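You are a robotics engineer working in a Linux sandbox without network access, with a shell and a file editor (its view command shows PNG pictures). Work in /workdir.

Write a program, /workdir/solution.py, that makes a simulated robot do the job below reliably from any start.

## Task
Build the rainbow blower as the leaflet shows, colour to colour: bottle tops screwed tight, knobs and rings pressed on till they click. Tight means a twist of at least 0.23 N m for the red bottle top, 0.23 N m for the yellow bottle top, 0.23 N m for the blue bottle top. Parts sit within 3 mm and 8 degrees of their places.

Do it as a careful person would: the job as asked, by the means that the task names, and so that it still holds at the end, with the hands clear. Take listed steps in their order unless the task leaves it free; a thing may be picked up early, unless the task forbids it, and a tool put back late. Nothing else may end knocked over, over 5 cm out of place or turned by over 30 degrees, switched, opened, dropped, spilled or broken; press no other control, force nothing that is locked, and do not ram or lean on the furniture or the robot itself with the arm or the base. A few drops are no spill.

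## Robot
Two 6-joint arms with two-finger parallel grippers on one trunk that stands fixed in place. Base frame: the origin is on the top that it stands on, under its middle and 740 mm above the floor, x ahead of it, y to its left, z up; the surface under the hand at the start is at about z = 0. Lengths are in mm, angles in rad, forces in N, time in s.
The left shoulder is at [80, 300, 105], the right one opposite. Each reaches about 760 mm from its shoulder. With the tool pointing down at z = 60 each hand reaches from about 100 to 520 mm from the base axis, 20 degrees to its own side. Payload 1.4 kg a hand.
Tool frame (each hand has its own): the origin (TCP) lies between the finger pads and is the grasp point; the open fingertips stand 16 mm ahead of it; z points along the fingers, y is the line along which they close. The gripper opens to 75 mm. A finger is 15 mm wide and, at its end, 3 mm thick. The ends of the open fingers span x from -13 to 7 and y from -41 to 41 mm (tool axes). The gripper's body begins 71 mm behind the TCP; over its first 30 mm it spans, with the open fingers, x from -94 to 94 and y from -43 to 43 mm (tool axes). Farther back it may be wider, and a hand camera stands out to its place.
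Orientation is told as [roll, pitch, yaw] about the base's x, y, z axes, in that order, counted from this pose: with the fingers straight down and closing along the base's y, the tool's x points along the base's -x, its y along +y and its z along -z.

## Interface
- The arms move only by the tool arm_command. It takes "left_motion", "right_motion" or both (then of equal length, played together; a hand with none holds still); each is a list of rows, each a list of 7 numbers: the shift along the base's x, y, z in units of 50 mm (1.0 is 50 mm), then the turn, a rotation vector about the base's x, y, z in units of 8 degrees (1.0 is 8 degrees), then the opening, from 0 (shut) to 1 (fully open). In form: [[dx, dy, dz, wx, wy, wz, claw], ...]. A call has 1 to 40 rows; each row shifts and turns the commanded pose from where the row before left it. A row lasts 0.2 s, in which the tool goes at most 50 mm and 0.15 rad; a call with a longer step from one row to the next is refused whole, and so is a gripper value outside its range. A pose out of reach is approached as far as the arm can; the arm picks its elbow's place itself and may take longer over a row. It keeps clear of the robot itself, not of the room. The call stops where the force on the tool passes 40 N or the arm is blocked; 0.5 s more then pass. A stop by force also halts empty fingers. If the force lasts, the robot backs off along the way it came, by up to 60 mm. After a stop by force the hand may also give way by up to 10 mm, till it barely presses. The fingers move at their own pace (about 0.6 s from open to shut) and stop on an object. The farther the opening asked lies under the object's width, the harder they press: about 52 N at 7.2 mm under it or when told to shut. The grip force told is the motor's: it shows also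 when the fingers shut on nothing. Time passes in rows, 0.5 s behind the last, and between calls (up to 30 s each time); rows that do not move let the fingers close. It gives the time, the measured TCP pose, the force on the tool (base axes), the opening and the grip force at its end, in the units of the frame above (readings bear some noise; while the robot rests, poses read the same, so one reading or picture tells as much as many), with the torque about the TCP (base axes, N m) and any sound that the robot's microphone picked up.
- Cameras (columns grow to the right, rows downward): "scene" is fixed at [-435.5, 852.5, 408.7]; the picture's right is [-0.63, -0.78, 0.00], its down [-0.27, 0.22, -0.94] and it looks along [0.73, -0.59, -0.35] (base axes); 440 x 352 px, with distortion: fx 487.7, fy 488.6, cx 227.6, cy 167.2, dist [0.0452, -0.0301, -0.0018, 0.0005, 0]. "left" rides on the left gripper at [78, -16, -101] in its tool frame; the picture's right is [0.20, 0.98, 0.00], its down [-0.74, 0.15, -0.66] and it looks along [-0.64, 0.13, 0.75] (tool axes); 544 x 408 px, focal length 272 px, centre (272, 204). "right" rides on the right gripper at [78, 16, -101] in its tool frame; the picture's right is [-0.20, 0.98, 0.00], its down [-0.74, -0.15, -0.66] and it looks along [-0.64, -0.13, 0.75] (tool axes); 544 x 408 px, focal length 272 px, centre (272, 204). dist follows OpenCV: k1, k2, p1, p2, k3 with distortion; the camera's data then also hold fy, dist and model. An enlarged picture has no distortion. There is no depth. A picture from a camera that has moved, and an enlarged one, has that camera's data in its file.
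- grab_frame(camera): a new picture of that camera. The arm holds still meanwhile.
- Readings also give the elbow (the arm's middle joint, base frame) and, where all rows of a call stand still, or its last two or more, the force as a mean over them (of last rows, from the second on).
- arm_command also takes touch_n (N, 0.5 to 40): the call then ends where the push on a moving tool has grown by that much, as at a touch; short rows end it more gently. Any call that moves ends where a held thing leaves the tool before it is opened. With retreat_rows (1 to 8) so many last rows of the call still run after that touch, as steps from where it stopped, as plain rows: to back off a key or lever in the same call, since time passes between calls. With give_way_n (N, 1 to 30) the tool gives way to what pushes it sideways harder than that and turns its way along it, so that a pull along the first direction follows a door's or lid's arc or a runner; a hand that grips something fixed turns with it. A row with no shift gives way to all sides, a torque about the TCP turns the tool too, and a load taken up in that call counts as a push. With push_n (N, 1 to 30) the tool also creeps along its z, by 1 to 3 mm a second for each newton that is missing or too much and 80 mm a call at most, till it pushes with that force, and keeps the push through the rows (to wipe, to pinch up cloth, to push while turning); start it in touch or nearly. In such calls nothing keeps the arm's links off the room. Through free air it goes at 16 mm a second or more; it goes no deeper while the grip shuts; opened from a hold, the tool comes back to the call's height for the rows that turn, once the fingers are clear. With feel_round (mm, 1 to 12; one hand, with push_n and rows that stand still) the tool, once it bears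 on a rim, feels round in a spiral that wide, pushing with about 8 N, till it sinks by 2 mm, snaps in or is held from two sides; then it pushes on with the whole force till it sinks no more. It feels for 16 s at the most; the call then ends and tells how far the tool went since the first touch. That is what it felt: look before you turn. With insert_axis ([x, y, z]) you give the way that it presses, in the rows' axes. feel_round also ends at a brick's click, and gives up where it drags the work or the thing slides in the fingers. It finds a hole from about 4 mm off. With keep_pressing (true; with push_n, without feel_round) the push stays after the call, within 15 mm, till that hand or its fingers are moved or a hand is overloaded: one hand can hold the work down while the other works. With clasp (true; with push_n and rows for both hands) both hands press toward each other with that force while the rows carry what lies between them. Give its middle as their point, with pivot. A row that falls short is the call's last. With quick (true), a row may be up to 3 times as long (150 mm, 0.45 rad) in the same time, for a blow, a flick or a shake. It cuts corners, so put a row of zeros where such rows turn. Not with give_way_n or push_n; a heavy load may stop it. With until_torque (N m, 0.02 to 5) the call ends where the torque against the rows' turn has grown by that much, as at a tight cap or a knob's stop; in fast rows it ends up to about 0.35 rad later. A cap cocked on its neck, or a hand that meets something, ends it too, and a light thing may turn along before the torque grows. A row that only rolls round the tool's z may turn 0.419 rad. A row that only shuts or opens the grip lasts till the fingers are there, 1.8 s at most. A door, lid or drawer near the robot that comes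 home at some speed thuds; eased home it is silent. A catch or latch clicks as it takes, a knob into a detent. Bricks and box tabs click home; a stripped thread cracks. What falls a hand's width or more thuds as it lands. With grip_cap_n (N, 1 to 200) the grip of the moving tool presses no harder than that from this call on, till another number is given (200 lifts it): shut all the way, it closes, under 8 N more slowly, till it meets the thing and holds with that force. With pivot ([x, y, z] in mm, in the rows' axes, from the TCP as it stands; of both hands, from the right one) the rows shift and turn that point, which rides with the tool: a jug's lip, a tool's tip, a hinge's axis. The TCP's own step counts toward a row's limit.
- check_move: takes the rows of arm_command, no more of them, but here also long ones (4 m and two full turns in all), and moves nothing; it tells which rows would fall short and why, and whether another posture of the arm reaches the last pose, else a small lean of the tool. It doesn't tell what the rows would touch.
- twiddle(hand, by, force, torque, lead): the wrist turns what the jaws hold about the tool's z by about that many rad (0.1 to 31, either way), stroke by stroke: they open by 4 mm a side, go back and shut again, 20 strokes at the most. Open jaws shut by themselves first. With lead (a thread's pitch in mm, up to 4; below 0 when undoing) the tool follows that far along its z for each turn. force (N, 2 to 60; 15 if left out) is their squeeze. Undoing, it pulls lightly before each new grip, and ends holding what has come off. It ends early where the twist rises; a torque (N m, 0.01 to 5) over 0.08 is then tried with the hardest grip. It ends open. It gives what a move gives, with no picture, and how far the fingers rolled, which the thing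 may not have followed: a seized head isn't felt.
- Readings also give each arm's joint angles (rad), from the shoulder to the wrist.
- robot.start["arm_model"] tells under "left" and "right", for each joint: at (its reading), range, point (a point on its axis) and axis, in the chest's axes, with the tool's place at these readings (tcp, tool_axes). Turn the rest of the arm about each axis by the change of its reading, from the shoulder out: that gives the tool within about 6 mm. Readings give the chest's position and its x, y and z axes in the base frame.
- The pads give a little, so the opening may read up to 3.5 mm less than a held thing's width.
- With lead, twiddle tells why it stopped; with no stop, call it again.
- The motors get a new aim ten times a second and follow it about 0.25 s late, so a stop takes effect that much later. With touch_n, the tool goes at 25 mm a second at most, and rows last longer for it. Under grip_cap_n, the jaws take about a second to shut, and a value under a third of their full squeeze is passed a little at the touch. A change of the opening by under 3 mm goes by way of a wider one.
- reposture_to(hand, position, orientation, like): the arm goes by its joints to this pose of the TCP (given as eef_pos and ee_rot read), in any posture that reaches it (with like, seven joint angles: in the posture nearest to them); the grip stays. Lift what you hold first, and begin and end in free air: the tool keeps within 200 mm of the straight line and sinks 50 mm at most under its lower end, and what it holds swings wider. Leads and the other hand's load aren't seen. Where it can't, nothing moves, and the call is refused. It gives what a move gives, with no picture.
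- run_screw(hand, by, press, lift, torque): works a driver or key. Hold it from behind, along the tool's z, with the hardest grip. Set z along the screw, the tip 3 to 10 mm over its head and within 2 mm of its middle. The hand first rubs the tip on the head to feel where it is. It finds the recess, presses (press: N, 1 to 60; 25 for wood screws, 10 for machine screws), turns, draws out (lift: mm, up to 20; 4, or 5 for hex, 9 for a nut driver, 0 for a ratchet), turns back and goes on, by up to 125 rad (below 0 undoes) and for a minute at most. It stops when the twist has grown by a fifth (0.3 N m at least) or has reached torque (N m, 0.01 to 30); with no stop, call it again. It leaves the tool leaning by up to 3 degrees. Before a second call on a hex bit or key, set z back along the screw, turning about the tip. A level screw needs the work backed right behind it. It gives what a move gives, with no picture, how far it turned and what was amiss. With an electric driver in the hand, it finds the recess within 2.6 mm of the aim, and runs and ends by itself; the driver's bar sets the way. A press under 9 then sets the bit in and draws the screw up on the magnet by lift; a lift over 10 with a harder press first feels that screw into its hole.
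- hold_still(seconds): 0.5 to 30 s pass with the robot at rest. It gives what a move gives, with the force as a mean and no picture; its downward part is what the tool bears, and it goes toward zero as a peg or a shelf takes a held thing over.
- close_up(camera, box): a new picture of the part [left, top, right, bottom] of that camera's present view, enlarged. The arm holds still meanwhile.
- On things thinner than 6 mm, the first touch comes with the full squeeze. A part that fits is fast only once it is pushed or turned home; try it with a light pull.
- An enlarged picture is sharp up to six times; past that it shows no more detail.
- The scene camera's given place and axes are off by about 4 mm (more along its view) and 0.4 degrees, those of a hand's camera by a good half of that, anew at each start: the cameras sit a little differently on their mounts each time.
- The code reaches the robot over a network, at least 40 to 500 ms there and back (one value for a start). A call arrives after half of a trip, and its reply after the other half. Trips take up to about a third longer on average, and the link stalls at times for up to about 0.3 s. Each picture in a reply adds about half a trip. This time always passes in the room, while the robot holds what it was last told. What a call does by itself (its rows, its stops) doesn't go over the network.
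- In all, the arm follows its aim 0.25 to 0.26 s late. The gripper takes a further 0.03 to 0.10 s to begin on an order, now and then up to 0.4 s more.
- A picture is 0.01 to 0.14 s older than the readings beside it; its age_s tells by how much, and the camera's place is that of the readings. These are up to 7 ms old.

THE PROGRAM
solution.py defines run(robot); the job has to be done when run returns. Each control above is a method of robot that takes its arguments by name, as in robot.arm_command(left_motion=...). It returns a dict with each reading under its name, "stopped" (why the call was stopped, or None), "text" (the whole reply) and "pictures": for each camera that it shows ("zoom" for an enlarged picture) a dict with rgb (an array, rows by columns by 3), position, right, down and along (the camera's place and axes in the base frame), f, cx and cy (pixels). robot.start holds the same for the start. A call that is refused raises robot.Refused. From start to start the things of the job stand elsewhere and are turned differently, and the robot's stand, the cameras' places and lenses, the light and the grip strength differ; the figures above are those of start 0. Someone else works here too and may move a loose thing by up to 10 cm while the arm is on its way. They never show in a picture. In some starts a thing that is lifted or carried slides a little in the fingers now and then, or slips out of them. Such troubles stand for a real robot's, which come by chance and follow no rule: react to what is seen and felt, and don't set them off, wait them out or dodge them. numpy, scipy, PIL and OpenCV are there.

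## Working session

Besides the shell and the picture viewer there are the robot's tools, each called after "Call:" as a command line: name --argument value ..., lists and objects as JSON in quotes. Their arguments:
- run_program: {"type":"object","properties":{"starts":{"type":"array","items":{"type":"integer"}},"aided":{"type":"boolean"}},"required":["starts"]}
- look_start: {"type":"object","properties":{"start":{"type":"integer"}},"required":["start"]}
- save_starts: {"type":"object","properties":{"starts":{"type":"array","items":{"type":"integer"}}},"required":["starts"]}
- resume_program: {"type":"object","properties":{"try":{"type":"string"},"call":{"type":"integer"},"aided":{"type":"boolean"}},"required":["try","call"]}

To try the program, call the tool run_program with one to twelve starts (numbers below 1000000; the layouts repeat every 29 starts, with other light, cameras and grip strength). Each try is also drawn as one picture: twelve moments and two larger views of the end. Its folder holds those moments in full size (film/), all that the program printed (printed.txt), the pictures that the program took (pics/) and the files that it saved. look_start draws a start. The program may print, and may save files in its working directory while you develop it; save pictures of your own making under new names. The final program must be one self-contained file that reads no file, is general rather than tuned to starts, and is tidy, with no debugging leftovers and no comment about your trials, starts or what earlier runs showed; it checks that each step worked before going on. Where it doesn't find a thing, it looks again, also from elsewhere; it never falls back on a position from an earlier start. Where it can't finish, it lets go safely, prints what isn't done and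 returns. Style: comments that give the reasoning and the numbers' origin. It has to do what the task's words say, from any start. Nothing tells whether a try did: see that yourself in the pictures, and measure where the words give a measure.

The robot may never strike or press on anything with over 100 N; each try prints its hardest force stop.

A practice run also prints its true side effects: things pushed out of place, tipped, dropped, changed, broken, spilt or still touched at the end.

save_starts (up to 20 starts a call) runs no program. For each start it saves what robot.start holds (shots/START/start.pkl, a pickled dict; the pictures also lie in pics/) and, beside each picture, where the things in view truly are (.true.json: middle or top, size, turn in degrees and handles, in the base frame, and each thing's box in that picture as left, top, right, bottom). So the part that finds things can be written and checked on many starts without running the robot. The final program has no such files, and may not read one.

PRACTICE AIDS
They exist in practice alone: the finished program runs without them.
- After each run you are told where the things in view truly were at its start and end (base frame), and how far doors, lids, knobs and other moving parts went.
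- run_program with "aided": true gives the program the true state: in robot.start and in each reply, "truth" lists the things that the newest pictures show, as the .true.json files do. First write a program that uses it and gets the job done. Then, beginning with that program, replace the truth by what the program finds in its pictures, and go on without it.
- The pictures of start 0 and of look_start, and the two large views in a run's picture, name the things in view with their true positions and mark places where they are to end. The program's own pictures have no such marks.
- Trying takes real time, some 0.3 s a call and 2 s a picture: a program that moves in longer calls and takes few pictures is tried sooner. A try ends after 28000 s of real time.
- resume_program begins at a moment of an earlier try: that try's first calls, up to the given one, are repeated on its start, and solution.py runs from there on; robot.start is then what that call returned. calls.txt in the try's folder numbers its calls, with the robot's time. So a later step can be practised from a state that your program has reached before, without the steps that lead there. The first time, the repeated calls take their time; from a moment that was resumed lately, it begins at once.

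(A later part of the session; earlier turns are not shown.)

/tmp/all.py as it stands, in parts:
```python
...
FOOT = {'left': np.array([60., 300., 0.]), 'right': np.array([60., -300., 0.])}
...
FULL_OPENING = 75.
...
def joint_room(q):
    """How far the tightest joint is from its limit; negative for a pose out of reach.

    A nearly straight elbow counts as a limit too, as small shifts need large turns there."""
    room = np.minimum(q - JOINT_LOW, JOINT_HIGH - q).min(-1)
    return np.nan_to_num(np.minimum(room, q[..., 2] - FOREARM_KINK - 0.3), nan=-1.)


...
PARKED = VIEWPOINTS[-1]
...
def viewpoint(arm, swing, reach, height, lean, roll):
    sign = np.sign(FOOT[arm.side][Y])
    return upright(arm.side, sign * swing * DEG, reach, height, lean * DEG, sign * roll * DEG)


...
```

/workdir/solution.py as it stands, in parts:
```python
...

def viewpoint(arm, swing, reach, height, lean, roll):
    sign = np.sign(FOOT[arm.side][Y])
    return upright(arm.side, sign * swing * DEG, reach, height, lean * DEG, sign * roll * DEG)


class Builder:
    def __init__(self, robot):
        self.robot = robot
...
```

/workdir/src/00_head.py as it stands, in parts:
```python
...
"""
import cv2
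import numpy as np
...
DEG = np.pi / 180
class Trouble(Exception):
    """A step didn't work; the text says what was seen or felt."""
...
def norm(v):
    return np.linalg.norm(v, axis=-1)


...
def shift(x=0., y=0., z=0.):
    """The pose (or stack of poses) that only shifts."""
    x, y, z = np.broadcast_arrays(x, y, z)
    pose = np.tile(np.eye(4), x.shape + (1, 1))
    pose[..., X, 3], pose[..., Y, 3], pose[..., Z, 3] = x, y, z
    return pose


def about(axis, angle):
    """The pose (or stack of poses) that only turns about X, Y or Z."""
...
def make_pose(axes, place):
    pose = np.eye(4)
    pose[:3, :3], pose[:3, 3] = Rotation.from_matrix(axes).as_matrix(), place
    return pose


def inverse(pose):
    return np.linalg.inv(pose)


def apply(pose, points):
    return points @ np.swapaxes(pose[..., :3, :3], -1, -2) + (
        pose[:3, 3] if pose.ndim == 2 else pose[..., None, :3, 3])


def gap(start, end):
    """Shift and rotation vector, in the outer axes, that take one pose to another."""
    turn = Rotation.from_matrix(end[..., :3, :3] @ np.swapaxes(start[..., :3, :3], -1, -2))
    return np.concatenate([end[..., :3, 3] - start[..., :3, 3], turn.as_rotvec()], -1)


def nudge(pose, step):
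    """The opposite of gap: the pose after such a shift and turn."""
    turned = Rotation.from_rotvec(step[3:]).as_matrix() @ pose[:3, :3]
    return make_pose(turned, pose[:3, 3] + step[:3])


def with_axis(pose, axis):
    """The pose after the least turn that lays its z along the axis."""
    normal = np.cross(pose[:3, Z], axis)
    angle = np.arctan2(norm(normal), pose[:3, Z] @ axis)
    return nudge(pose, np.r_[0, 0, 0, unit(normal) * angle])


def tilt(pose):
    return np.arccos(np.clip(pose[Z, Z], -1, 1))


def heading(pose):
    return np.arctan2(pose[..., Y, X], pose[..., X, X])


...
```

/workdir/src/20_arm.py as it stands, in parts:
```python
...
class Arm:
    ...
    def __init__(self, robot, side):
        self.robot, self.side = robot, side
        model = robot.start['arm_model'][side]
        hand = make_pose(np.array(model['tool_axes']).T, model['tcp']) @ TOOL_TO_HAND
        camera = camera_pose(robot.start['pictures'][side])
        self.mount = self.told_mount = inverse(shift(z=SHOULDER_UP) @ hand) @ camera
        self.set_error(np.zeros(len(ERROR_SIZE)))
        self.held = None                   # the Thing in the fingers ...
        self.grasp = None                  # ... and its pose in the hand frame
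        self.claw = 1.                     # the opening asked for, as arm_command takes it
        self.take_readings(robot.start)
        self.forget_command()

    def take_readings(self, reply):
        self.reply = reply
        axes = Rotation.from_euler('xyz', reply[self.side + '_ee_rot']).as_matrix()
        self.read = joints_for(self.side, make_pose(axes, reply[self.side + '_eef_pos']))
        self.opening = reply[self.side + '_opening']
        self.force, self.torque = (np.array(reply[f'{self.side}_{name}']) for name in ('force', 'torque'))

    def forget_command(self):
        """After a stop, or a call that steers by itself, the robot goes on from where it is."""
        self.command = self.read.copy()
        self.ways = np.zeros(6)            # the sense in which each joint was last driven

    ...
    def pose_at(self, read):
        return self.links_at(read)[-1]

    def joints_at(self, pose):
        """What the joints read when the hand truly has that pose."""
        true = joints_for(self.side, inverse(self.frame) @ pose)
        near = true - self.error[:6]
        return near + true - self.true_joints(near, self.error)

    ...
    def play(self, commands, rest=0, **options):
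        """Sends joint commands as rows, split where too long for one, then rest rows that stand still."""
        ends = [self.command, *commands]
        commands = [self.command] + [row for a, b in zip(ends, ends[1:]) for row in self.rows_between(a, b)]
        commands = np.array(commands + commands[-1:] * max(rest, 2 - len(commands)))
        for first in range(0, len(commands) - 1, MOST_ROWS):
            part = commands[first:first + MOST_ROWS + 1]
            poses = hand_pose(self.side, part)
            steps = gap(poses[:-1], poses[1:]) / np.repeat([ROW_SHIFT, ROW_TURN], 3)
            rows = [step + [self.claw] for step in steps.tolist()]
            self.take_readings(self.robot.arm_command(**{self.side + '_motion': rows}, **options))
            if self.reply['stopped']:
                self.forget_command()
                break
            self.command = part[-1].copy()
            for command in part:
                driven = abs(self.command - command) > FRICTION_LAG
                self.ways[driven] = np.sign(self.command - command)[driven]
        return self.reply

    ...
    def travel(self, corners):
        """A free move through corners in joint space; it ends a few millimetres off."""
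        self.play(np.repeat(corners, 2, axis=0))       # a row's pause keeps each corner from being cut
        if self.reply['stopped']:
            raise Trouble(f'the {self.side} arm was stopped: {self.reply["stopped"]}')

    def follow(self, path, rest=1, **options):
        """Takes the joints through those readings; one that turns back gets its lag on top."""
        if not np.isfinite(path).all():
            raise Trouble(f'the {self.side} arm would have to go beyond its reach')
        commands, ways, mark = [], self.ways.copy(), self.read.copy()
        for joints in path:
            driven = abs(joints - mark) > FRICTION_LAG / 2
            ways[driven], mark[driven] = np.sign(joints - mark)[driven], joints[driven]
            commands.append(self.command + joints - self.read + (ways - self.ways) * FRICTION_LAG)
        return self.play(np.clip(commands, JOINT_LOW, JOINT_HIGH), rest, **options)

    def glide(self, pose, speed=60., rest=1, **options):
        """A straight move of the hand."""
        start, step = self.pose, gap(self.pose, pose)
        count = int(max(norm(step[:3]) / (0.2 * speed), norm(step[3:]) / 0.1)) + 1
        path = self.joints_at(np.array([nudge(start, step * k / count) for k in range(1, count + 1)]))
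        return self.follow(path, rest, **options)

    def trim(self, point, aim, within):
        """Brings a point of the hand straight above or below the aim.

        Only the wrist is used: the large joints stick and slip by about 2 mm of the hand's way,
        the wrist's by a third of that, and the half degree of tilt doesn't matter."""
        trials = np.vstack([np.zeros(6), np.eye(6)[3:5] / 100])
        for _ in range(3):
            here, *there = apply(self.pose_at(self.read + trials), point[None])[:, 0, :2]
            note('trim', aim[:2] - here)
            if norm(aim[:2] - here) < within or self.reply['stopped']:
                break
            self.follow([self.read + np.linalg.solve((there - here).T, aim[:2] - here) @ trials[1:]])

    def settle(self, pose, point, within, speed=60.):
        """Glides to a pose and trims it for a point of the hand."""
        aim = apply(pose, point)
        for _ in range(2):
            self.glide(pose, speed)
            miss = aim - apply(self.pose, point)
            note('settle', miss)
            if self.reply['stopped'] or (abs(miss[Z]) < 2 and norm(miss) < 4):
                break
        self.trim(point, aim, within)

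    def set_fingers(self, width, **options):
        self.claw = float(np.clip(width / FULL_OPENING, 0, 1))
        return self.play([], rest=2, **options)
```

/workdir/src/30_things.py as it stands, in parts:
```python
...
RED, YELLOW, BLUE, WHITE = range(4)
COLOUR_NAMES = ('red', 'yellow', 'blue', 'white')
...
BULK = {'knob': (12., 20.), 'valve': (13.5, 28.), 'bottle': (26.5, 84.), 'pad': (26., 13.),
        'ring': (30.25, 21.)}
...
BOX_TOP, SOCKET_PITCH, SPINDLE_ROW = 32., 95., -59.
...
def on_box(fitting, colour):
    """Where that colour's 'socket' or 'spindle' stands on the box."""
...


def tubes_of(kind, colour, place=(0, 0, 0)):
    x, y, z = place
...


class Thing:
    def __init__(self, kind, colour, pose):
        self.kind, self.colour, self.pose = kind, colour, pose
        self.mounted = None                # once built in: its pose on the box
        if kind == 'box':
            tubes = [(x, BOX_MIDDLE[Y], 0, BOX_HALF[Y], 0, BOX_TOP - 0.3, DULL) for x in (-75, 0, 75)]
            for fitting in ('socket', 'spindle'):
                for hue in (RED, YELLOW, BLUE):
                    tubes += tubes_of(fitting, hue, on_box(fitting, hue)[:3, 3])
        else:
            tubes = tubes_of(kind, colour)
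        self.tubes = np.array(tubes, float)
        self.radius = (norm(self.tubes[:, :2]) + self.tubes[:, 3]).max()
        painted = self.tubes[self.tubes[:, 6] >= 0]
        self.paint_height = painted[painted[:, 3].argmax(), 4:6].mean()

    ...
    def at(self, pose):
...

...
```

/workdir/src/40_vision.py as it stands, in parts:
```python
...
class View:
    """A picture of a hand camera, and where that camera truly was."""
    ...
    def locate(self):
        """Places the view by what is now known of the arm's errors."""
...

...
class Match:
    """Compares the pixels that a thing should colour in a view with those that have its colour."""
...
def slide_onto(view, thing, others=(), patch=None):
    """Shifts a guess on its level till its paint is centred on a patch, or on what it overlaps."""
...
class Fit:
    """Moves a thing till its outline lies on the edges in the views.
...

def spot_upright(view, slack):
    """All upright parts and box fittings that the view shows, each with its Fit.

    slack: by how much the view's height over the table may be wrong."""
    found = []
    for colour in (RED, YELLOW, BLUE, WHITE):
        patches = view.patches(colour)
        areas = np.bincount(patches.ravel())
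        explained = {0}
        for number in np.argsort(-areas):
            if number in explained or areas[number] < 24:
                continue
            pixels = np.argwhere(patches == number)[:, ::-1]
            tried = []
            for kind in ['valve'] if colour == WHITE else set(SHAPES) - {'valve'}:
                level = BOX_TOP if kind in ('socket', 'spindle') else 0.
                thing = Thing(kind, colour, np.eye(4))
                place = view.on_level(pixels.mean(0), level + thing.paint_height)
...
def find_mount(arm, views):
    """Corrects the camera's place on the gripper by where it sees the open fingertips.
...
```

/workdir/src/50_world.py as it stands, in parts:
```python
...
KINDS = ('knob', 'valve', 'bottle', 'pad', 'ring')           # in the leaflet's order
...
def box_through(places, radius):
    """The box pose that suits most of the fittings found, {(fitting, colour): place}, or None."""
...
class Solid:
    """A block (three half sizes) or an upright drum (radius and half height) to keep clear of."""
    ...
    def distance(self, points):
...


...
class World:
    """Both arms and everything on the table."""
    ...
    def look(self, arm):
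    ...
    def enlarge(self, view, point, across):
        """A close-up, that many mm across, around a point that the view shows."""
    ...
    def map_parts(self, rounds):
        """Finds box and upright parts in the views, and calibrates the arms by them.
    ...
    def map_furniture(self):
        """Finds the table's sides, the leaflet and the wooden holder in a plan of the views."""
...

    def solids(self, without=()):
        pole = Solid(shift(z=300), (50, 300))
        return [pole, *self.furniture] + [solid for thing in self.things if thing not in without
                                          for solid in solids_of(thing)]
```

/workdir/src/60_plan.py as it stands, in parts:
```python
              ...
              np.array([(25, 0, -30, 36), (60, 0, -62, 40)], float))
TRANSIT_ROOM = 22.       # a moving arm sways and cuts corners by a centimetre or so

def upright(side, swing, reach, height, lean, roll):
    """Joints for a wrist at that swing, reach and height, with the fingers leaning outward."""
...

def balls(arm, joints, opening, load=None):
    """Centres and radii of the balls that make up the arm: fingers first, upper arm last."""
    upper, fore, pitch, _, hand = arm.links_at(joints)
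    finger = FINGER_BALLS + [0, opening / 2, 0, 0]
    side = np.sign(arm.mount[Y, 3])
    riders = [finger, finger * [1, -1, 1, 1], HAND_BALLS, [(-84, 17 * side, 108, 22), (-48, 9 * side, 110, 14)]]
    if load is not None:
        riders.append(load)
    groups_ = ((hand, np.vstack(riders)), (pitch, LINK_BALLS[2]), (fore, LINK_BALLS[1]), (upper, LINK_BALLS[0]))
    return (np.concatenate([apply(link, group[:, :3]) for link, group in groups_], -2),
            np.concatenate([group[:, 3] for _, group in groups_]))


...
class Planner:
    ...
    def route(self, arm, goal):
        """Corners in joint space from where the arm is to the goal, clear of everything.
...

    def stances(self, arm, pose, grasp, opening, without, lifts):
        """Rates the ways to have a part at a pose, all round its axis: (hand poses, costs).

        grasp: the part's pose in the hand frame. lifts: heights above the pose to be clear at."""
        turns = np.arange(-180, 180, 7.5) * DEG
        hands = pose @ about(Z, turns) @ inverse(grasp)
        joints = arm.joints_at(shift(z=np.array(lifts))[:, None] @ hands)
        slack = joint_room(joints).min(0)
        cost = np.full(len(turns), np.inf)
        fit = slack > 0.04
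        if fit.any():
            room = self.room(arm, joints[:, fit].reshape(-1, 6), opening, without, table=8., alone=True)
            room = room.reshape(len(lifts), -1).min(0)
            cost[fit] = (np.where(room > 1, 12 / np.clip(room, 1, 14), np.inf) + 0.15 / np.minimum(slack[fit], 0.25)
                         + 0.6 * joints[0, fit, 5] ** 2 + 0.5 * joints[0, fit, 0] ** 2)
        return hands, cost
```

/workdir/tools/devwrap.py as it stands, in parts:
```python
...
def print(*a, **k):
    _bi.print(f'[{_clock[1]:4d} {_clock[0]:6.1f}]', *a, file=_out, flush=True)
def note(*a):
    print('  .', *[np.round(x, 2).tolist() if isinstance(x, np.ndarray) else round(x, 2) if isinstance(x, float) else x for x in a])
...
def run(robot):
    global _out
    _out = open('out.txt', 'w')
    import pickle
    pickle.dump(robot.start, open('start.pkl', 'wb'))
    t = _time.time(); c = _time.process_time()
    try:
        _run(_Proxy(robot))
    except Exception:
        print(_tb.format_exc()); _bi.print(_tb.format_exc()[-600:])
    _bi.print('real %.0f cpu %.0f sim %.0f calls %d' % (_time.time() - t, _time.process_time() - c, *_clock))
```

```bash
cd /workdir && python3 - <<'E'
p='src/20_arm.py';s=open(p).read()
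old=s[s.index("            if self.reply['stopped']:\n                self.forget_command()"):s.index("            self.command = part[-1].copy()")]
new='''            self.heard += str(self.reply.get('heard') or '')
            if self.reply['stopped']:
                self.forget_command()
                if 'until_torque' in options and 'torque' in self.reply['stopped']:
                    break
                raise Trouble(f'the {self.side} arm {self.reply["stopped"]}')
'''
s=s.replace(old,new)
s=s.replace("""        self.take_readings(robot.start)
""","""        self.heard = ''                    # the sounds during its moves
        self.take_readings(robot.start)
""")
old=s[s.index("        self.play(np.repeat"):s.index("    def follow")]
new='''        self.play(np.repeat(corners, 2, axis=0))       # a row's pause keeps each corner from being cut
        if abs(self.command - self.read).max() > 0.06:  # far beyond friction: a row has fallen short
            self.forget_command()

'''
s=s.replace(old,new)
s=s.replace(" < within or self.reply['stopped']:"," < within:")
old=s[s.index("    def settle"):s.index("    def set_fingers")]
new='''    def settle(self, pose, point, within, height_within=1.5):
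        """Comes down to a pose, where the joints lag alike each time, and trims it for a point."""
        aim = apply(pose, point)
        for last in (False, False, False, True):
            self.glide(pose)
            miss = aim - apply(self.pose, point)
            note('settle', miss)
            if last or (abs(miss[Z]) < height_within and norm(miss[:2]) < 4):
                break
            if miss[Z] > 0:
                self.glide(shift(z=7) @ pose)
        self.trim(point, aim, within)

    def press(self, depth):
        """Lowers the command alone; against something firm each mm adds about 0.9 N."""
        aim = self.joints_at(shift(z=-depth) @ self.pose_at(self.command))
        if not np.isfinite(aim).all():
            raise Trouble(f'the {self.side} arm would have to go beyond its reach')
        self.play(np.linspace(self.command, aim, int(abs(depth) / 5) + 2)[1:], rest=3)

'''
s=s.replace(old,new)
open(p,'w').write(s)

p='src/30_things.py';s=open(p).read()
s=s.replace("""        self.mounted = None                # once built in: its pose on the box
""","""        self.seat = None                   # once on the box: its pose there
        self.fast = False                  # pressed or screwed home
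""")
open(p,'w').write(s)

p='src/40_vision.py';s=open(p).read()
s=s.replace('''def spot_upright(view, slack):
    """All upright parts and box fittings that the view shows, each with its Fit.
''','''def spot_upright(view, slack, known=()):
    """All upright parts and box fittings that the view shows besides known ones, each with its Fit.
''')
s=s.replace("        explained = {0}\n","        explained = {0, *(number for shade, number in known if shade == colour)}\n")
open(p,'w').write(s)

p='src/50_world.py';s=open(p).read()
old=s[s.index("    def solids(self"):]
new='''    def move_box(self, pose):
        """Keeps the box flat on the table, and takes along what is on it."""
        self.box.pose = shift(*pose[:2, 3]) @ about(Z, heading(pose))
        for part in self.parts:
            if part.seat is not None:
                part.pose = self.box.pose @ part.seat

    def others(self, view, *these):
        """All things but these, with held ones where the hand has them."""
        for arm in self.arms:
            if arm.held:
                arm.held.pose = (view.hand_pose if arm is view.arm else arm.pose) @ arm.grasp
        return [thing for thing in self.things if thing not in these]

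    def sight_box(self, view):
        """The box's pose as this view has it, or None. What is fast on it counts as part of it."""
        fast = [part for part in self.parts if part.fast]
        box = self.box.at(self.box.pose)
        box.tubes = np.vstack([box.tubes] + [tubes_of(p.kind, p.colour, p.seat[:3, 3]) for p in fast])
        others = self.others(view, self.box, *fast)
        for afresh in (False, True):
            if afresh:
                places = {(t.kind, t.colour): t.place for t, _ in spot_upright(view, 6) if t.kind not in KINDS}
                box.pose = box_through(places, 6)
                if box.pose is None:
                    return None
            guess = box.pose
            fit = Fit([view], box, others, [5, 5, 3, 0.01, 0.01, 0.03], (10, 6, 3, 2))
            note('box', fit.support, fit.count, gap(guess, box.pose) / [1, 1, 1, DEG, DEG, DEG])
            if fit.support > 0.6 and fit.count > 60:
                self.move_box(box.pose)
                return box.pose

    def sight(self, view, part, doubt, slide=True):
        """The part's pose as a close-up has it, or None if it isn't about where it should be."""
        others = self.others(view, part)
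        guesses = [part.at(part.pose), part.at(part.pose)]
        slid = slide and slide_onto(view, guesses[1], view.near(part, others)).score > 0.3
        zoom = self.enlarge(view, guesses[slid].paint_middle, 2.2 * BULK[part.kind][0] + 40)
        for seen in guesses[slid::-1]:
            fit = Fit([zoom], seen, others, doubt, (8, 4, 2, 1))
            note('sight', str(part), fit.support, fit.count, gap(part.pose, seen.pose) / [1, 1, 1, DEG, DEG, DEG])
            if fit.support > 0.5 and fit.count > 14:
                return seen.pose

    def notice_moves(self, view):
        """Follows loose parts that someone has put elsewhere, as far as the view shows them."""
        known, unseen = set(), []
        for part in self.others(view, self.box):
            guess, near = part.at(part.pose), view.near(part, self.things)
            loose = part.seat is None and part is not view.arm.held
            match = slide_onto(view, guess, near) if loose else Match(view, guess, near)
            if not loose or (match.score > 0.4 and norm(guess.place - part.place) < 9):
                known |= {(part.colour, number) for number in match.numbers}
            else:
                unseen.append(part)
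        for thing, fit in spot_upright(view, 4, known):
            alike = [part for part in unseen if (part.kind, part.colour) == (thing.kind, thing.colour)
                     and norm(part.place - thing.place) < 130]
            if alike and fit.count > 15:
                part = min(alike, key=lambda part: norm(part.place - thing.place))
                note('moved', str(part), thing.place - part.place, fit.support, fit.count)
                part.pose = shift(*thing.place[:2], thing.place[Z] * (thing.place[Z] > 4))
                unseen.remove(part)

''' + old
s=s.replace(old,new)
open(p,'w').write(s)

p='src/60_plan.py';s=open(p).read()
s=s.replace('''def balls(arm, joints''','''def viewpoint(arm, swing, reach, height, lean, roll):
    """The same in degrees, as told for the left arm and mirrored for the right."""
    sign = np.sign(FOOT[arm.side][Y])
    return upright(arm.side, sign * swing * DEG, reach, height, lean * DEG, sign * roll * DEG)


def balls(arm, joints''')
s=s.replace("TRANSIT_ROOM = 22.","PARKED = (0, 220, 330, 0, 0)\nTURNS = np.arange(0, 360, 7.5) * DEG\nTRANSIT_ROOM = 22.")
old=s[s.index("    def stances"):]
new='''    def stances(self, arm, pose, grasp, opening, without, lift):
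        """Rates the ways to have a part at a pose, all round its axis: (hand poses, costs).

        grasp: the part's pose in the hand frame. lift: how far the hand must be able to rise."""
        hands = pose @ about(Z, TURNS) @ inverse(grasp)
        joints = arm.joints_at(np.array([hands, shift(z=lift) @ hands]))
        slack = joint_room(joints).min(0)
        cost = np.full(len(TURNS), np.inf)
        fit = slack > 0.07
        if fit.any():
            fit[fit] = self.room(arm, joints[0, fit], opening, without, alone=True) > 0
        if fit.any():
            room = self.room(arm, joints[:, fit].reshape(-1, 6), opening, without, table=8., alone=True)
            room = room.reshape(2, -1).min(0)
            cost[fit] = (np.where(room > 1.5, 16 / np.clip(room, 1, 12), np.inf) + 0.15 / np.minimum(slack[fit], 0.25)
                         + 0.4 * joints[0, fit, 5] ** 2 + 0.5 * joints[0, fit, 0] ** 2)
        return hands, cost

    def strokes(self, arm, pose, grasp, without, lift):
        """Rates the ways to begin a clockwise turn of a part: (hand poses, costs, free angles)."""
        hands, cost = self.stances(arm, pose, grasp, FULL_OPENING, without, 8.)
        free = np.isfinite(cost) & (cost < 9)
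        spans = (np.cumprod([np.roll(free, k) for k in range(len(TURNS))], axis=0).sum(0) - 1) * TURNS[1]
        begin = np.isfinite(self.stances(arm, pose, grasp, FULL_OPENING, without, lift)[1]) & (spans > 40 * DEG)
        return hands, np.where(begin, 3 + 1.5 * (210 * DEG - spans), np.inf), spans

    def free_spots(self, part, places):
        """Those of the places on the table where there is room for the part and fingers round it."""
        points = np.c_[places, np.full(len(places), 8.)]
        stands = [Solid(shift(*foot), (80, 100)) for foot in FOOT.values()]
        room = np.min([solid.distance(points) for solid in self.world.solids((part,)) + stands], axis=0)
        return room - BULK[part.kind][0]


'''
s=s.replace(old,new)
open(p,'w').write(s)
E
cat > src/70_build.py <<'E'
# ---------------------------------------------------------------------------------------------
# Building
# ---------------------------------------------------------------------------------------------

# Viewpoints: swing, wrist's reach and height, lean, roll. They keep the fingertips 140 mm up, and
# vary every joint so that its error can be told from the others'.
VIEWPOINTS = [(0, 410, 350, 20, 0), (0, 380, 335, 8, 50), (0, 290, 330, 0, 105), (-50, 290, 330, 0, 100),
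              (-50, 410, 350, 18, 45), (-50, 340, 325, 0, -10), (-50, 300, 330, 0, -100),
              (-10, 280, 330, 0, -100), (-20, 380, 355, 12, -45), PARKED]
OUTER_VIEWPOINTS = [(35, 340, 325, 0, 10), (45, 260, 330, 0, 80), PARKED]

PINCH = np.array([-1., 0., -12.])          # a held part's axis runs through this point of the hand
LEANS = np.array([0, 8, 15, 22, 30, 38]) * DEG
# Fingertips' height above the part's foot (so that they clear its seat), the width between the
# pads, the opening on the way down and for letting go, and the squeeze in N.
Grip = namedtuple('Grip', 'tips width opening release squeeze')
GRIPS = {'knob': Grip(5., 23.5, 42., 34., 40.), 'valve': Grip(17.5, 14., 36., 21., 25.),
         'bottle': Grip(56., 52.8, 73., 73., 40.), 'pad': Grip(5., 52., 70., 64., 20.),
         'ring': Grip(6., 60., 75., 74., 40.)}
# Height of a part's foot over the box's top where it first meets its seat, where it comes to rest
# under a light push, and when it is home; and the most push that it gets there, in N.
Seat = namedtuple('Seat', 'entry rest home push')
SEATS = {'knob': Seat(12., 0., 0., 22.), 'valve': Seat(14., 0., 0., 4.), 'bottle': Seat(14., 9., 3., 7.),
         'pad': Seat(87., 82., 81., 4.), 'ring': Seat(94., 77., 77., 22.)}
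HOVER = 35.
STANDING = [5, 5, 2, 0.01, 0.01, 0.01]     # how far a guess may be off for a part on the table ...
HELD = [3, 3, 3, 0.05, 0.05, 0.05]         # ... and for one in the fingers
SCREW_PUSH = 13.                           # N; its friction keeps the light box from turning along
TIGHT = 0.46                               # N m: twice what is asked, as friction adds up to 0.15


def grasp_for(kind, lean):
    """The part's pose in the hand frame, when the fingers lean that much from its axis."""
    lowest_corner = 4 * np.cos(lean) + 6 * abs(np.sin(lean))          # of the fingertip, under PINCH
    return shift(*PINCH) @ about(Y, lean) @ shift(z=-GRIPS[kind].tips - lowest_corner)


def seat_for(kind, colour, height):
    return on_box('spindle' if kind == 'knob' else 'socket', colour) @ shift(z=height)


def stood_at(pose, seat):
    """The pose moved onto the seat's origin and axis, without a turn about that axis."""
    return make_pose(with_axis(pose, seat[:3, Z])[:3, :3], seat[:3, 3])


class Builder:
    def __init__(self, robot):
        self.robot = robot
        self.world = World(robot)
        self.planner = Planner(self.world)

    # ----- Looking -----

    def survey(self):
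        world = self.world
        for arm in world.arms:
            views = [View(arm, self.robot.start['pictures'][arm.side])]
            for stop in VIEWPOINTS:
                arm.travel([viewpoint(arm, *stop)])
                views.append(world.look(arm))
            ok = find_mount(arm, views)
            note('mount', arm.side, ok, arm.mount[:3, 3] - arm.told_mount[:3, 3])
            for view in views:
                view.locate()
            world.views += views
        world.map_parts(((40, 60), (12, 20)))
        world.map_furniture()
        for arm, side in zip(world.arms, world.sides[::-1]):
            if abs(side) > 640:            # the outer viewpoints need that much table
                for stop in OUTER_VIEWPOINTS:
                    arm.travel([viewpoint(arm, *stop)])
                    world.views.append(world.look(arm))
        world.map_parts(((6, 12),))
        world.map_furniture()
        note('map', len(world.parts), [f'{p} {p.place.round()}' for p in world.parts])

    def find(self, kind, colour):
        """The loose parts that could serve."""
        parts = [part for part in self.world.parts if part.kind == kind and part.seat is None
                 and part.colour in (colour, WHITE)]
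        if not parts:
            raise Trouble('it was not seen')
        return parts

    def box_in(self, view):
        pose = self.world.sight_box(view)
        if pose is None:
            raise Trouble('the air box is not where it was')
        return pose

    # ----- Moving parts about -----

    def go(self, arm, pose):
        other = self.planner.other(arm)
        self.park(other)
        arm.travel(self.planner.route(arm, arm.joints_at(pose)))

    def park(self, arm):
        goal = viewpoint(arm, *PARKED)
        if abs(arm.read - goal).max() > 0.1:
            arm.travel(self.planner.route(arm, goal))

    def puts(self, arm, part, grasp, goal, joining):
        """Rates the hand poses that have the part at the goal."""
        seat = SEATS[part.kind]
        lift = seat.entry - seat.rest + 22 if joining else HOVER
        if joining and part.kind == 'bottle':
            return self.planner.strokes(arm, goal, grasp, (part,), lift)[:2]
        return self.planner.stances(arm, goal, grasp, GRIPS[part.kind].release, (part,), lift)

    def takes(self, part):
        """Each arm's best way to take the part with each lean: (cost, arm, grasp, hand pose)."""
        found = []
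        for arm in self.world.arms:
            for lean in LEANS:
                grasp = grasp_for(part.kind, lean)
                hands, cost = self.planner.stances(arm, part.pose, grasp, GRIPS[part.kind].opening, (part,), HOVER)
                if np.isfinite(cost.min()):
                    found.append((cost.min() + 3 * (lean - 12 * DEG) ** 2, arm, grasp, hands[cost.argmin()]))
        return found

    def best_move(self, part, takes, goal, joining):
        """The cheapest of these takes for bringing the part to the goal, with its whole cost."""
        rated = [(cost + self.puts(arm, part, grasp, goal, joining)[1].min(), arm, grasp, hand)
                 for cost, arm, grasp, hand in takes]
        return min(rated, key=lambda move: move[0], default=(np.inf,))

    def spots(self, part, near, count):
        """Free places on the table, the roomiest and nearest to a point first."""
        places = np.mgrid[160:520:20, self.world.sides[0] + 80:self.world.sides[1] - 80:20].reshape(2, -1).T
        room = self.planner.free_spots(part, places)
        cost = np.where(room > 14, norm(places - near[:2]) / 5 - np.minimum(room, 50), np.inf)
        found = []
        while len(found) < count and np.isfinite(cost.min()):
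            found.append(shift(*places[cost.argmin()]))
            cost[norm(places - places[cost.argmin()]) < 50] = np.inf
        return found

    def choose(self, kind, colour):
        """Which part to take, how, and where to put it down if no one arm can take it to its seat."""
        seat = self.world.box.pose @ seat_for(kind, colour, SEATS[kind].rest)
        takes = {part: self.takes(part) for part in self.find(kind, colour)}
        moves = [(*self.best_move(part, takes[part], seat, True), part, None) for part in takes]
        if min(move[0] for move in moves) > 12:
            for part in takes:
                for spot in self.spots(part, (seat[:3, 3] + [330, 0, 0]) / 2 * [1, 0.4, 0], 5):
                    cost, *move = self.best_move(part, takes[part], spot, False)
                    if np.isfinite(cost):
                        there, part.pose = part.pose, spot
                        cost += self.best_move(part, self.takes(part), seat, True)[0]
                        part.pose = there
                        moves.append((cost + 2, *move, part, spot))
        cost, *move = min(moves, key=lambda move: move[0])
        if not np.isfinite(cost):
            raise Trouble('neither arm can reach it')
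        note('choose', cost, move[0].side, round(tilt(move[1]) / DEG), move[3].place, None if move[4] is None else move[4][:2, 3])
        return move

    def grip(self, arm, part, grasp, hand):
        """Closes the fingers on a part; False if it has been moved and needs a new plan."""
        world, grip, planned = self.world, GRIPS[part.kind], part.place.copy()
        arm.claw = grip.opening / FULL_OPENING
        self.go(arm, shift(z=HOVER) @ hand)
        for lift in (9, 0):
            view = world.look(arm)
            if part.seat is not None:
                self.box_in(view)
            elif lift:
                world.notice_moves(view)
            if norm(part.place - planned) > 12:
                return False
            seen = world.sight(view, part, STANDING)
            if seen is None:
                raise Trouble(f'the {part} is not where it was')
            aim = shift(*seen[:3, 3] - planned + [0, 0, lift]) @ hand
            arm.settle(aim, PINCH, *((3, 3) if lift else (1.3, 1.5)))
        arm.grasp = inverse(arm.pose) @ seen
        arm.set_fingers(0, grip_cap_n=grip.squeeze)
        note('gripped', arm.opening, arm.grasp[:3, 3] - grasp[:3, 3])
        if abs(arm.opening - grip.width + 1) > 3.5:
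            raise Trouble(f'the fingers closed to {arm.opening:.0f} mm, not on the {part}')
        arm.held = part
        arm.grasp = shift(y=-arm.grasp[Y, 3]) @ arm.grasp        # the pads have centred it
        return True

    def check_grasp(self, arm, view):
        """Measures how the part lies in the fingers; it may have slid."""
        seen = self.world.sight(view, arm.held, HELD, slide=False)
        if seen is None:
            raise Trouble(f'the {arm.held} has slid far in the fingers')
        arm.grasp = inverse(view.hand_pose) @ seen

    def carry(self, arm, goal, joining):
        """Brings the held part to hover over the goal."""
        part, seat = arm.held, SEATS[arm.held.kind]
        hands, cost = self.puts(arm, part, arm.grasp, goal, joining)
        if not np.isfinite(cost.min()):
            raise Trouble(f'the {arm.side} arm can not bring the {part} there')
        self.go(arm, shift(z=seat.entry - seat.rest + 20 if joining else 25) @ hands[cost.argmin()])

    def lower(self, arm, seat, push):
        """Lowers the held part along the seat's axis till it snaps or bears that push.

        Gives its height over the seat."""
        arm.heard, idle = '', arm.force[Z]
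        for _ in range(22):
            now = arm.pose @ arm.grasp
            height = (inverse(seat) @ now)[Z, 3]
            note('lower', (inverse(seat) @ now)[:3, 3], arm.force, arm.heard)
            bearing = arm.force[Z] - max(idle, 0)
            if 'snap' in arm.heard or bearing > push or height < -5:
                break
            arm.glide(shift(z=-3.5 if bearing < 6 else -5) @ arm.pose, speed=15, rest=2)
        return height

    def let_go(self, arm):
        """Takes the push off, opens the fingers and lifts them clear."""
        part = arm.held
        if arm.force[Z] > 4:
            arm.press(3 - arm.force[Z])
        part.pose = arm.pose @ arm.grasp
        arm.held = None
        arm.set_fingers(GRIPS[part.kind].release)
        self.rise(arm, HOVER)

    def rise(self, arm, height):
        """Straight up by that much, or as far as the arm gets."""
        lifts = np.linspace(0, height, 8)[1:]
        within = joint_room(arm.joints_at(shift(z=lifts) @ arm.pose)) > 0.01
        if within[0]:
            arm.glide(shift(z=lifts[np.cumprod(within).sum() - 1]) @ arm.pose, speed=90, rest=0)

    def set_down(self, arm, spot):
        part = arm.held
        self.carry(arm, spot, False)
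        self.check_grasp(arm, self.world.look(arm))
        arm.settle(stood_at(arm.pose @ arm.grasp, spot @ shift(z=5)) @ inverse(arm.grasp), arm.grasp[:3, 3], 3, 3)
        self.lower(arm, spot, 3.)
        self.let_go(arm)
        part.pose = shift(*part.place[:2])

    # ----- Joining -----

    def join(self, arm, colour):
        """Puts the held part into its seat, and presses it home unless it is to be screwed."""
        part, world, levels = arm.held, self.world, SEATS[arm.held.kind]
        self.carry(arm, world.box.pose @ seat_for(part.kind, colour, levels.rest), True)
        for attempt in range(4):
            for above in (7, 3):
                view = world.look(arm)
                self.check_grasp(arm, view)
                planned = world.box.pose
                seat = self.box_in(view) @ seat_for(part.kind, colour, 0)
                if norm(world.box.place - planned[:3, 3]) > 15:
                    raise Trouble('the air box has been moved')
                now = arm.pose @ arm.grasp
                note('off', (inverse(seat) @ now)[:3, 3], tilt(inverse(seat) @ now) / DEG)
                aim = stood_at(now, seat @ shift(z=levels.entry + above))
                arm.settle(aim @ inverse(arm.grasp), arm.grasp[:3, 3], 1.5 if above > 5 else 0.6, 2.5)
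            height = self.lower(arm, seat, min(levels.push, 7.))
            if height < levels.entry - 3 and 'snap' not in arm.heard and levels.push > 7:
                height = self.lower(arm, seat, levels.push - arm.force[Z])
            if 'snap' in arm.heard or height < levels.rest + 2.5:
                break
            note('stuck', height)
            self.rise(arm, levels.entry + 12 - height)
        else:
            raise Trouble(f'the {part} does not go into its seat')
        if part.kind == 'bottle':
            part.seat, part.turned = seat_for('bottle', colour, levels.rest), 0.
            self.screw(arm, part)
            return
        self.let_go(arm)
        part.seat = seat_for(part.kind, colour, levels.home)
        self.confirm(arm, part)

    def confirm(self, arm, part):
        """Looks whether a part that has been let go sits in its place."""
        view = self.world.look(arm)
        seat = self.box_in(view) @ part.seat
        part.pose = seat
        seen = self.world.sight(view, part, [1, 1, 3, 0.05, 0.05, 0.05], slide=False)
        note('confirm', None if seen is None else gap(seat, seen) / [1, 1, 1, DEG, DEG, DEG])
        part.fast = True

    def screw(self, arm, part):
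        """One clockwise stroke on the held bottle top, as far as the wrist gets or till it is tight."""
        arm.press(np.clip(SCREW_PUSH - arm.force[Z], 0, 13))
        tight = False
        while not tight:
            step = (22 if part.turned < 640 * DEG else 7 if arm.torque[Z] < 0.2 else 3) * DEG
            # The hand can't know the thread's axis exactly, so it gives way to side loads (the arm
            # has about 3 N/mm and 60 N m/rad there), and keeps up its push.
            ease = np.r_[0.25 * arm.force[:2], np.clip(0.7 * (arm.force[Z] - SCREW_PUSH), -3, 3),
                         0.012 * arm.torque[:2], 0]
            poses = [nudge(arm.pose @ arm.grasp @ about(Z, -step * share) @ inverse(arm.grasp), ease * share)
                     for share in (0.25, 0.5, 0.75, 1)]
            path = arm.joints_at(np.array(poses))
            if joint_room(path).min() < 0.05 or self.planner.room(arm, path[-1:], FULL_OPENING, (part,))[0] < 2:
                break
            before = arm.pose
            arm.follow(path, rest=3, until_torque=0.4)
            part.turned -= gap(before, arm.pose)[5]
            note('turn', round(part.turned / DEG), (arm.pose @ arm.grasp)[:3, 3] - self.world.box.pose[:3] @ part.seat[:, 3], arm.force, arm.torque, arm.reply['stopped'] or '')
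            tight = arm.torque[Z] > TIGHT
        levels = SEATS['bottle']
        part.seat[Z, 3] = BOX_TOP + max(levels.home, levels.rest - part.turned / (120 * DEG))
        self.let_go(arm)
        self.world.move_box(self.world.box.pose)
        if tight:
            self.confirm(arm, part)

    def regrip(self, part):
        """Takes a bottle top in its socket so that the longest stroke can follow."""
        moves = []
        for arm in self.world.arms:
            for lean in LEANS[1:-1]:
                grasp = grasp_for(part.kind, lean)
                hands, cost, _ = self.planner.strokes(arm, part.pose, grasp, (part,), HOVER)
                away = norm(arm.pose[:3, 3] - part.place) > 200
                moves.append((cost.min() + 6 * (lean - 15 * DEG) ** 2 + 0.7 * away, arm, grasp, hands[cost.argmin()]))
        cost, arm, grasp, hand = min(moves, key=lambda move: move[0])
        note('regrip', cost, arm.side, round(tilt(grasp) / DEG))
        if not np.isfinite(cost):
            raise Trouble(f'neither arm can turn the {part}')
        if self.grip(arm, part, grasp, hand):
            self.screw(arm, part)

    # ----- The job -----

    def seated(self, kind, colour):
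        place = seat_for(kind, colour, 0)[:2, 3]
        return next((part for part in self.world.parts if part.kind == kind and part.seat is not None
                     and norm(part.seat[:2, 3] - place) < 1), None)

    def advance(self, kind, colour):
        """One more move towards having that part fast in that colour's place."""
        part = self.seated(kind, colour)
        if part:
            return self.regrip(part)
        arm, grasp, hand, part, spot = self.choose(kind, colour)
        if self.grip(arm, part, grasp, hand):
            self.rise(arm, 25)
            if spot is None:
                self.join(arm, colour)
            else:
                self.set_down(arm, spot)

    def recover(self):
        """Frees both hands after a trouble."""
        for arm in self.world.arms:
            part = arm.held
            if part and arm.opening < GRIPS[part.kind].width - 5:
                part.pose, arm.held = shift(*(arm.pose @ arm.grasp)[:2, 3]), None
            elif part and part.seat is not None:
                self.let_go(arm)
            elif part:
                self.rise(arm, 25)
                self.set_down(arm, self.spots(part, arm.pose[:3, 3], 1)[0])
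            self.rise(arm, 40 * (arm.pose[Z, 3] < 150))

    def build(self):
        """Goes through the leaflet; gives what isn't done."""
        self.survey()
        undone = []
        for kind in KINDS:
            for colour in (RED, YELLOW, BLUE):
                print('STEP', kind, COLOUR_NAMES[colour])
                troubles = 0
                for _ in range(16):
                    part = self.seated(kind, colour)
                    if (part and part.fast) or troubles > 2:
                        break
                    try:
                        self.advance(kind, colour)
                    except Trouble as trouble:
                        print('TROUBLE', trouble)
                        troubles += 1
                        self.recover()
                if not (part and part.fast):
                    undone.append(f'{COLOUR_NAMES[colour]} {kind}')
        for arm in self.world.arms:
            self.park(arm)
        return undone


def run(robot):
    undone = Builder(robot).build()
    print('Not done: ' + ', '.join(undone) if undone else 'The blower is built.')
E
sed -i 's/^import cv2$/from collections import namedtuple\n\nimport cv2/' src/00_head.py
python3 - <<'E'
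p='/workdir/tools/devwrap.py';s=open(p).read()
s=s.replace("""def note(*a):""","""def _brief(): _bi.print(' | '.join(l[14:].strip()[:90] for l in open('out.txt') if 'TROUBLE' in l or 'Not done' in l or 'is built' in l)[:700])
def note(*a):""")
s=s.replace("    _bi.print('real","    _brief()\n    _bi.print('real")
s=s.replace("[-600:]","[-250:]")
open(p,'w').write(s)
E
tools/mk.sh
```

```text
1696 solution.py
```

Call:
run_program --starts '[0,3,10,12]' --aided true

```text
start 0: the program ran to its end; ended at 82 s after 48 calls; force stops 0; side effects: none; picture: runs/015_start0/film.png
truly, at the start (base frame, mm): air box middle [309.0, 223.0, 23.0], turned -94.0 degrees; check valve middle [152.0, 439.0, 14.0], turned -10.0 degrees; red terry pad middle [261.0, -152.0, 7.0], turned 54.0 degrees; check valve middle [135.0, 576.0, 14.0], turned 124.0 degrees; yellow terry pad middle [421.0, -127.0, 7.0], turned -45.0 degrees; check valve middle [343.0, 529.0, 14.0], turned 175.0 degrees; blue terry pad middle [540.0, 328.0, 7.0], turned 107.0 degrees; red tap knob middle [189.0, -19.0, 10.0], turned -176.0 degrees; red bottle top middle [174.0, 278.0, 42.0], turned -159.0 degrees; red clamp ring middle [335.0, 436.0, 11.0], turned -141.0 degrees; yellow tap knob middle [317.0, -59.0, 10.0], turned -84.0 degrees; yellow bottle top middle [124.0, 31.0, 42.0], turned 133.0 degrees; yellow clamp ring middle [67.0, 481.0, 11.0], turned 15.0 degrees; blue tap knob middle [110.0, -39.0, 10.0], turned 144.0 degrees; blue bottle top middle [484.0, 31.0, 42.0], turned 80.0 degrees; blue clamp ring middle [422.0, 543.0, 11.0], turned 27.0 degrees
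truly, at the end (base frame, mm): air box middle [309.0, 223.0, 23.0], turned -94.0 degrees; check valve middle [152.0, 439.0, 14.0], turned -10.0 degrees; red terry pad middle [261.0, -152.0, 7.0], turned 54.0 degrees; check valve middle [135.0, 576.0, 14.0], turned 124.0 degrees; yellow terry pad middle [421.0, -127.0, 7.0], turned -45.0 degrees; check valve middle [343.0, 529.0, 14.0], turned 175.0 degrees; blue terry pad middle [540.0, 328.0, 7.0], turned 107.0 degrees; red tap knob middle [189.0, -19.0, 10.0], turned -176.0 degrees; red bottle top middle [174.0, 278.0, 42.0], turned -159.0 degrees; red clamp ring middle [335.0, 436.0, 11.0], turned -141.0 degrees; yellow tap knob middle [317.0, -59.0, 10.0], turned -84.0 degrees; yellow bottle top middle [124.0, 31.0, 42.0], turned 133.0 degrees; yellow clamp ring middle [67.0, 481.0, 11.0], turned 15.0 degrees; blue tap knob middle [110.0, -39.0, 10.0], turned 144.0 degrees; blue bottle top middle [484.0, 31.0, 42.0], turned 80.0 degrees; blue clamp ring middle [422.0, 543.0, 11.0], turned 27.0 degrees
ANDING)
  File "solution.py", line 1069, in sight
    zoom = self.enlarge(view, guesses[slid].paint_middle, 2.2 * BULK[part.kind][0] + 40)
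                              ~~~~~~~^^^^^^
TypeError: list indices must be integers or slices, not numpy.bool


real 115 cpu 19 sim 82 calls 48

start 3: the program ran to its end; ended at 87 s after 54 calls; force stops 0; side effects: none; picture: runs/015_start3/film.png
truly, at the start (base frame, mm): air box middle [310.0, -147.0, 23.0], turned -98.0 degrees; check valve middle [492.0, 112.0, 14.0], turned 151.0 degrees; red terry pad middle [160.0, -377.0, 7.0], turned 61.0 degrees; check valve middle [216.0, 154.0, 14.0], turned 164.0 degrees; yellow terry pad middle [352.0, -378.0, 7.0], turned -23.0 degrees; check valve middle [213.0, 238.0, 14.0], turned 105.0 degrees; blue terry pad middle [207.0, -462.0, 7.0], turned -159.0 degrees; red bottle top middle [135.0, -182.0, 42.0], turned -178.0 degrees; red clamp ring middle [375.0, 84.0, 11.0], turned 64.0 degrees; yellow tap knob middle [525.0, -475.0, 10.0], turned 21.0 degrees; yellow bottle top middle [455.0, -394.0, 42.0], turned -101.0 degrees; yellow clamp ring middle [139.0, -43.0, 11.0], turned 128.0 degrees; blue tap knob middle [313.0, -536.0, 10.0], turned -155.0 degrees; blue bottle top middle [517.0, -162.0, 42.0], turned -1.0 degrees; blue clamp ring middle [383.0, 232.0, 11.0], turned 31.0 degrees; bottle top holder middle [445.0, -150.0, 11.0], turned -90.0 degrees
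truly, at the end (base frame, mm): air box middle [310.0, -147.0, 23.0], turned -98.0 degrees; check valve middle [492.0, 112.0, 14.0], turned 151.0 degrees; red terry pad middle [160.0, -377.0, 7.0], turned 61.0 degrees; check valve middle [216.0, 154.0, 14.0], turned 164.0 degrees; yellow terry pad middle [352.0, -378.0, 7.0], turned -23.0 degrees; check valve middle [213.0, 238.0, 14.0], turned 105.0 degrees; red tap knob middle [54.0, -515.0, 10.0], turned 44.0 degrees; red bottle top middle [135.0, -182.0, 42.0], turned -178.0 degrees; red clamp ring middle [375.0, 84.0, 11.0], turned 64.0 degrees; yellow tap knob middle [525.0, -475.0, 10.0], turned 21.0 degrees; yellow bottle top middle [455.0, -394.0, 42.0], turned -101.0 degrees; yellow clamp ring middle [139.0, -43.0, 11.0], turned 128.0 degrees; blue bottle top middle [517.0, -162.0, 42.0], turned -1.0 degrees; blue clamp ring middle [383.0, 232.0, 11.0], turned 31.0 degrees; leaflet middle [676.0, -196.0, 133.0], turned -95.0 degrees; bottle top holder middle [445.0, -150.0, 11.0], turned -90.0 degrees
ANDING)
  File "solution.py", line 1069, in sight
    zoom = self.enlarge(view, guesses[slid].paint_middle, 2.2 * BULK[part.kind][0] + 40)
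                              ~~~~~~~^^^^^^
TypeError: list indices must be integers or slices, not numpy.bool

TROUBLE neither arm can reach it | TROUBLE neither arm can reach it | TROUBLE neither arm can reach it
real 120 cpu 21 sim 87 calls 54

start 10: the program ran to its end; ended at 102 s after 48 calls; force stops 0; side effects: none; picture: runs/015_start10/film.png
truly, at the start (base frame, mm): air box middle [225.0, -76.0, 23.0], turned 141.0 degrees; check valve middle [470.0, 95.0, 14.0], turned -86.0 degrees; red terry pad middle [408.0, -434.0, 7.0], turned -7.0 degrees; check valve middle [109.0, 114.0, 14.0], turned 70.0 degrees; yellow terry pad middle [305.0, -457.0, 7.0], turned 177.0 degrees; check valve middle [228.0, 238.0, 14.0], turned -78.0 degrees; blue terry pad middle [338.0, -330.0, 7.0], turned -133.0 degrees; red tap knob middle [554.0, -231.0, 10.0], turned 93.0 degrees; red bottle top middle [433.0, 38.0, 42.0], turned 87.0 degrees; red clamp ring middle [321.0, 353.0, 11.0], turned 166.0 degrees; yellow tap knob middle [477.0, -284.0, 10.0], turned -3.0 degrees; yellow bottle top middle [549.0, -169.0, 42.0], turned -75.0 degrees; yellow clamp ring middle [401.0, 151.0, 11.0], turned 7.0 degrees; blue tap knob middle [178.0, -426.0, 10.0], turned 109.0 degrees; blue bottle top middle [535.0, 152.0, 42.0], turned 65.0 degrees; blue clamp ring middle [264.0, 123.0, 11.0], turned -6.0 degrees
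truly, at the end (base frame, mm): air box middle [225.0, -76.0, 23.0], turned 141.0 degrees; check valve middle [470.0, 95.0, 14.0], turned -86.0 degrees; red terry pad middle [408.0, -434.0, 7.0], turned -7.0 degrees; check valve middle [109.0, 114.0, 14.0], turned 70.0 degrees; yellow terry pad middle [305.0, -457.0, 7.0], turned 177.0 degrees; check valve middle [228.0, 238.0, 14.0], turned -78.0 degrees; blue terry pad middle [338.0, -330.0, 7.0], turned -133.0 degrees; red tap knob middle [554.0, -231.0, 10.0], turned 93.0 degrees; red bottle top middle [433.0, 38.0, 42.0], turned 87.0 degrees; red clamp ring middle [321.0, 353.0, 11.0], turned 166.0 degrees; yellow tap knob middle [520.0, -249.0, 10.0], turned -9.0 degrees; yellow bottle top middle [549.0, -169.0, 42.0], turned -75.0 degrees; yellow clamp ring middle [401.0, 151.0, 11.0], turned 7.0 degrees; blue tap knob middle [178.0, -426.0, 10.0], turned 109.0 degrees; blue bottle top middle [535.0, 152.0, 42.0], turned 65.0 degrees; blue clamp ring middle [264.0, 123.0, 11.0], turned -6.0 degrees
ANDING)
  File "solution.py", line 1069, in sight
    zoom = self.enlarge(view, guesses[slid].paint_middle, 2.2 * BULK[part.kind][0] + 40)
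                              ~~~~~~~^^^^^^
TypeError: list indices must be integers or slices, not numpy.bool


real 124 cpu 21 sim 101 calls 48

start 12: the program ran to its end; ended at 107 s after 56 calls; force stops 0; side effects: none; picture: runs/015_start12/film.png
truly, at the start (base frame, mm): air box middle [198.0, -124.0, 23.0], turned 179.0 degrees; check valve middle [93.0, 183.0, 14.0], turned -67.0 degrees; check valve middle [512.0, 14.0, 14.0], turned 22.0 degrees; yellow terry pad middle [556.0, -311.0, 7.0], turned 174.0 degrees; check valve middle [255.0, -17.0, 14.0], turned -15.0 degrees; blue terry pad middle [346.0, -313.0, 7.0], turned -169.0 degrees; red tap knob middle [195.0, -259.0, 10.0], turned -52.0 degrees; red bottle top middle [531.0, 233.0, 42.0], turned 67.0 degrees; red clamp ring middle [295.0, 357.0, 11.0], turned -149.0 degrees; yellow tap knob middle [333.0, -425.0, 10.0], turned -87.0 degrees; yellow bottle top middle [526.0, -84.0, 42.0], turned 174.0 degrees; yellow clamp ring middle [269.0, 98.0, 11.0], turned 131.0 degrees; blue tap knob middle [364.0, 42.0, 10.0], turned 103.0 degrees; blue bottle top middle [532.0, -174.0, 42.0], turned -39.0 degrees; blue clamp ring middle [268.0, 201.0, 11.0], turned -48.0 degrees; bottle top holder middle [445.0, -50.0, 11.0], turned -90.0 degrees
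truly, at the end (base frame, mm): air box middle [198.0, -124.0, 23.0], turned 179.0 degrees; check valve middle [93.0, 183.0, 14.0], turned -67.0 degrees; red terry pad middle [228.0, -441.0, 7.0], turned 13.0 degrees; check valve middle [512.0, 14.0, 14.0], turned 22.0 degrees; yellow terry pad middle [556.0, -311.0, 7.0], turned 174.0 degrees; check valve middle [255.0, -17.0, 14.0], turned -15.0 degrees; blue terry pad middle [346.0, -313.0, 7.0], turned -169.0 degrees; red tap knob middle [145.0, -220.0, 10.0], turned -45.0 degrees; red bottle top middle [531.0, 233.0, 42.0], turned 67.0 degrees; red clamp ring middle [295.0, 357.0, 11.0], turned -149.0 degrees; yellow tap knob middle [333.0, -425.0, 10.0], turned -87.0 degrees; yellow bottle top middle [526.0, -84.0, 42.0], turned 174.0 degrees; yellow clamp ring middle [269.0, 98.0, 11.0], turned 131.0 degrees; blue tap knob middle [364.0, 42.0, 10.0], turned 103.0 degrees; blue bottle top middle [532.0, -174.0, 42.0], turned -39.0 degrees; blue clamp ring middle [268.0, 201.0, 11.0], turned -48.0 degrees
ANDING)
  File "solution.py", line 1069, in sight
    zoom = self.enlarge(view, guesses[slid].paint_middle, 2.2 * BULK[part.kind][0] + 40)
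                              ~~~~~~~^^^^^^
TypeError: list indices must be integers or slices, not numpy.bool


real 146 cpu 22 sim 107 calls 56
```

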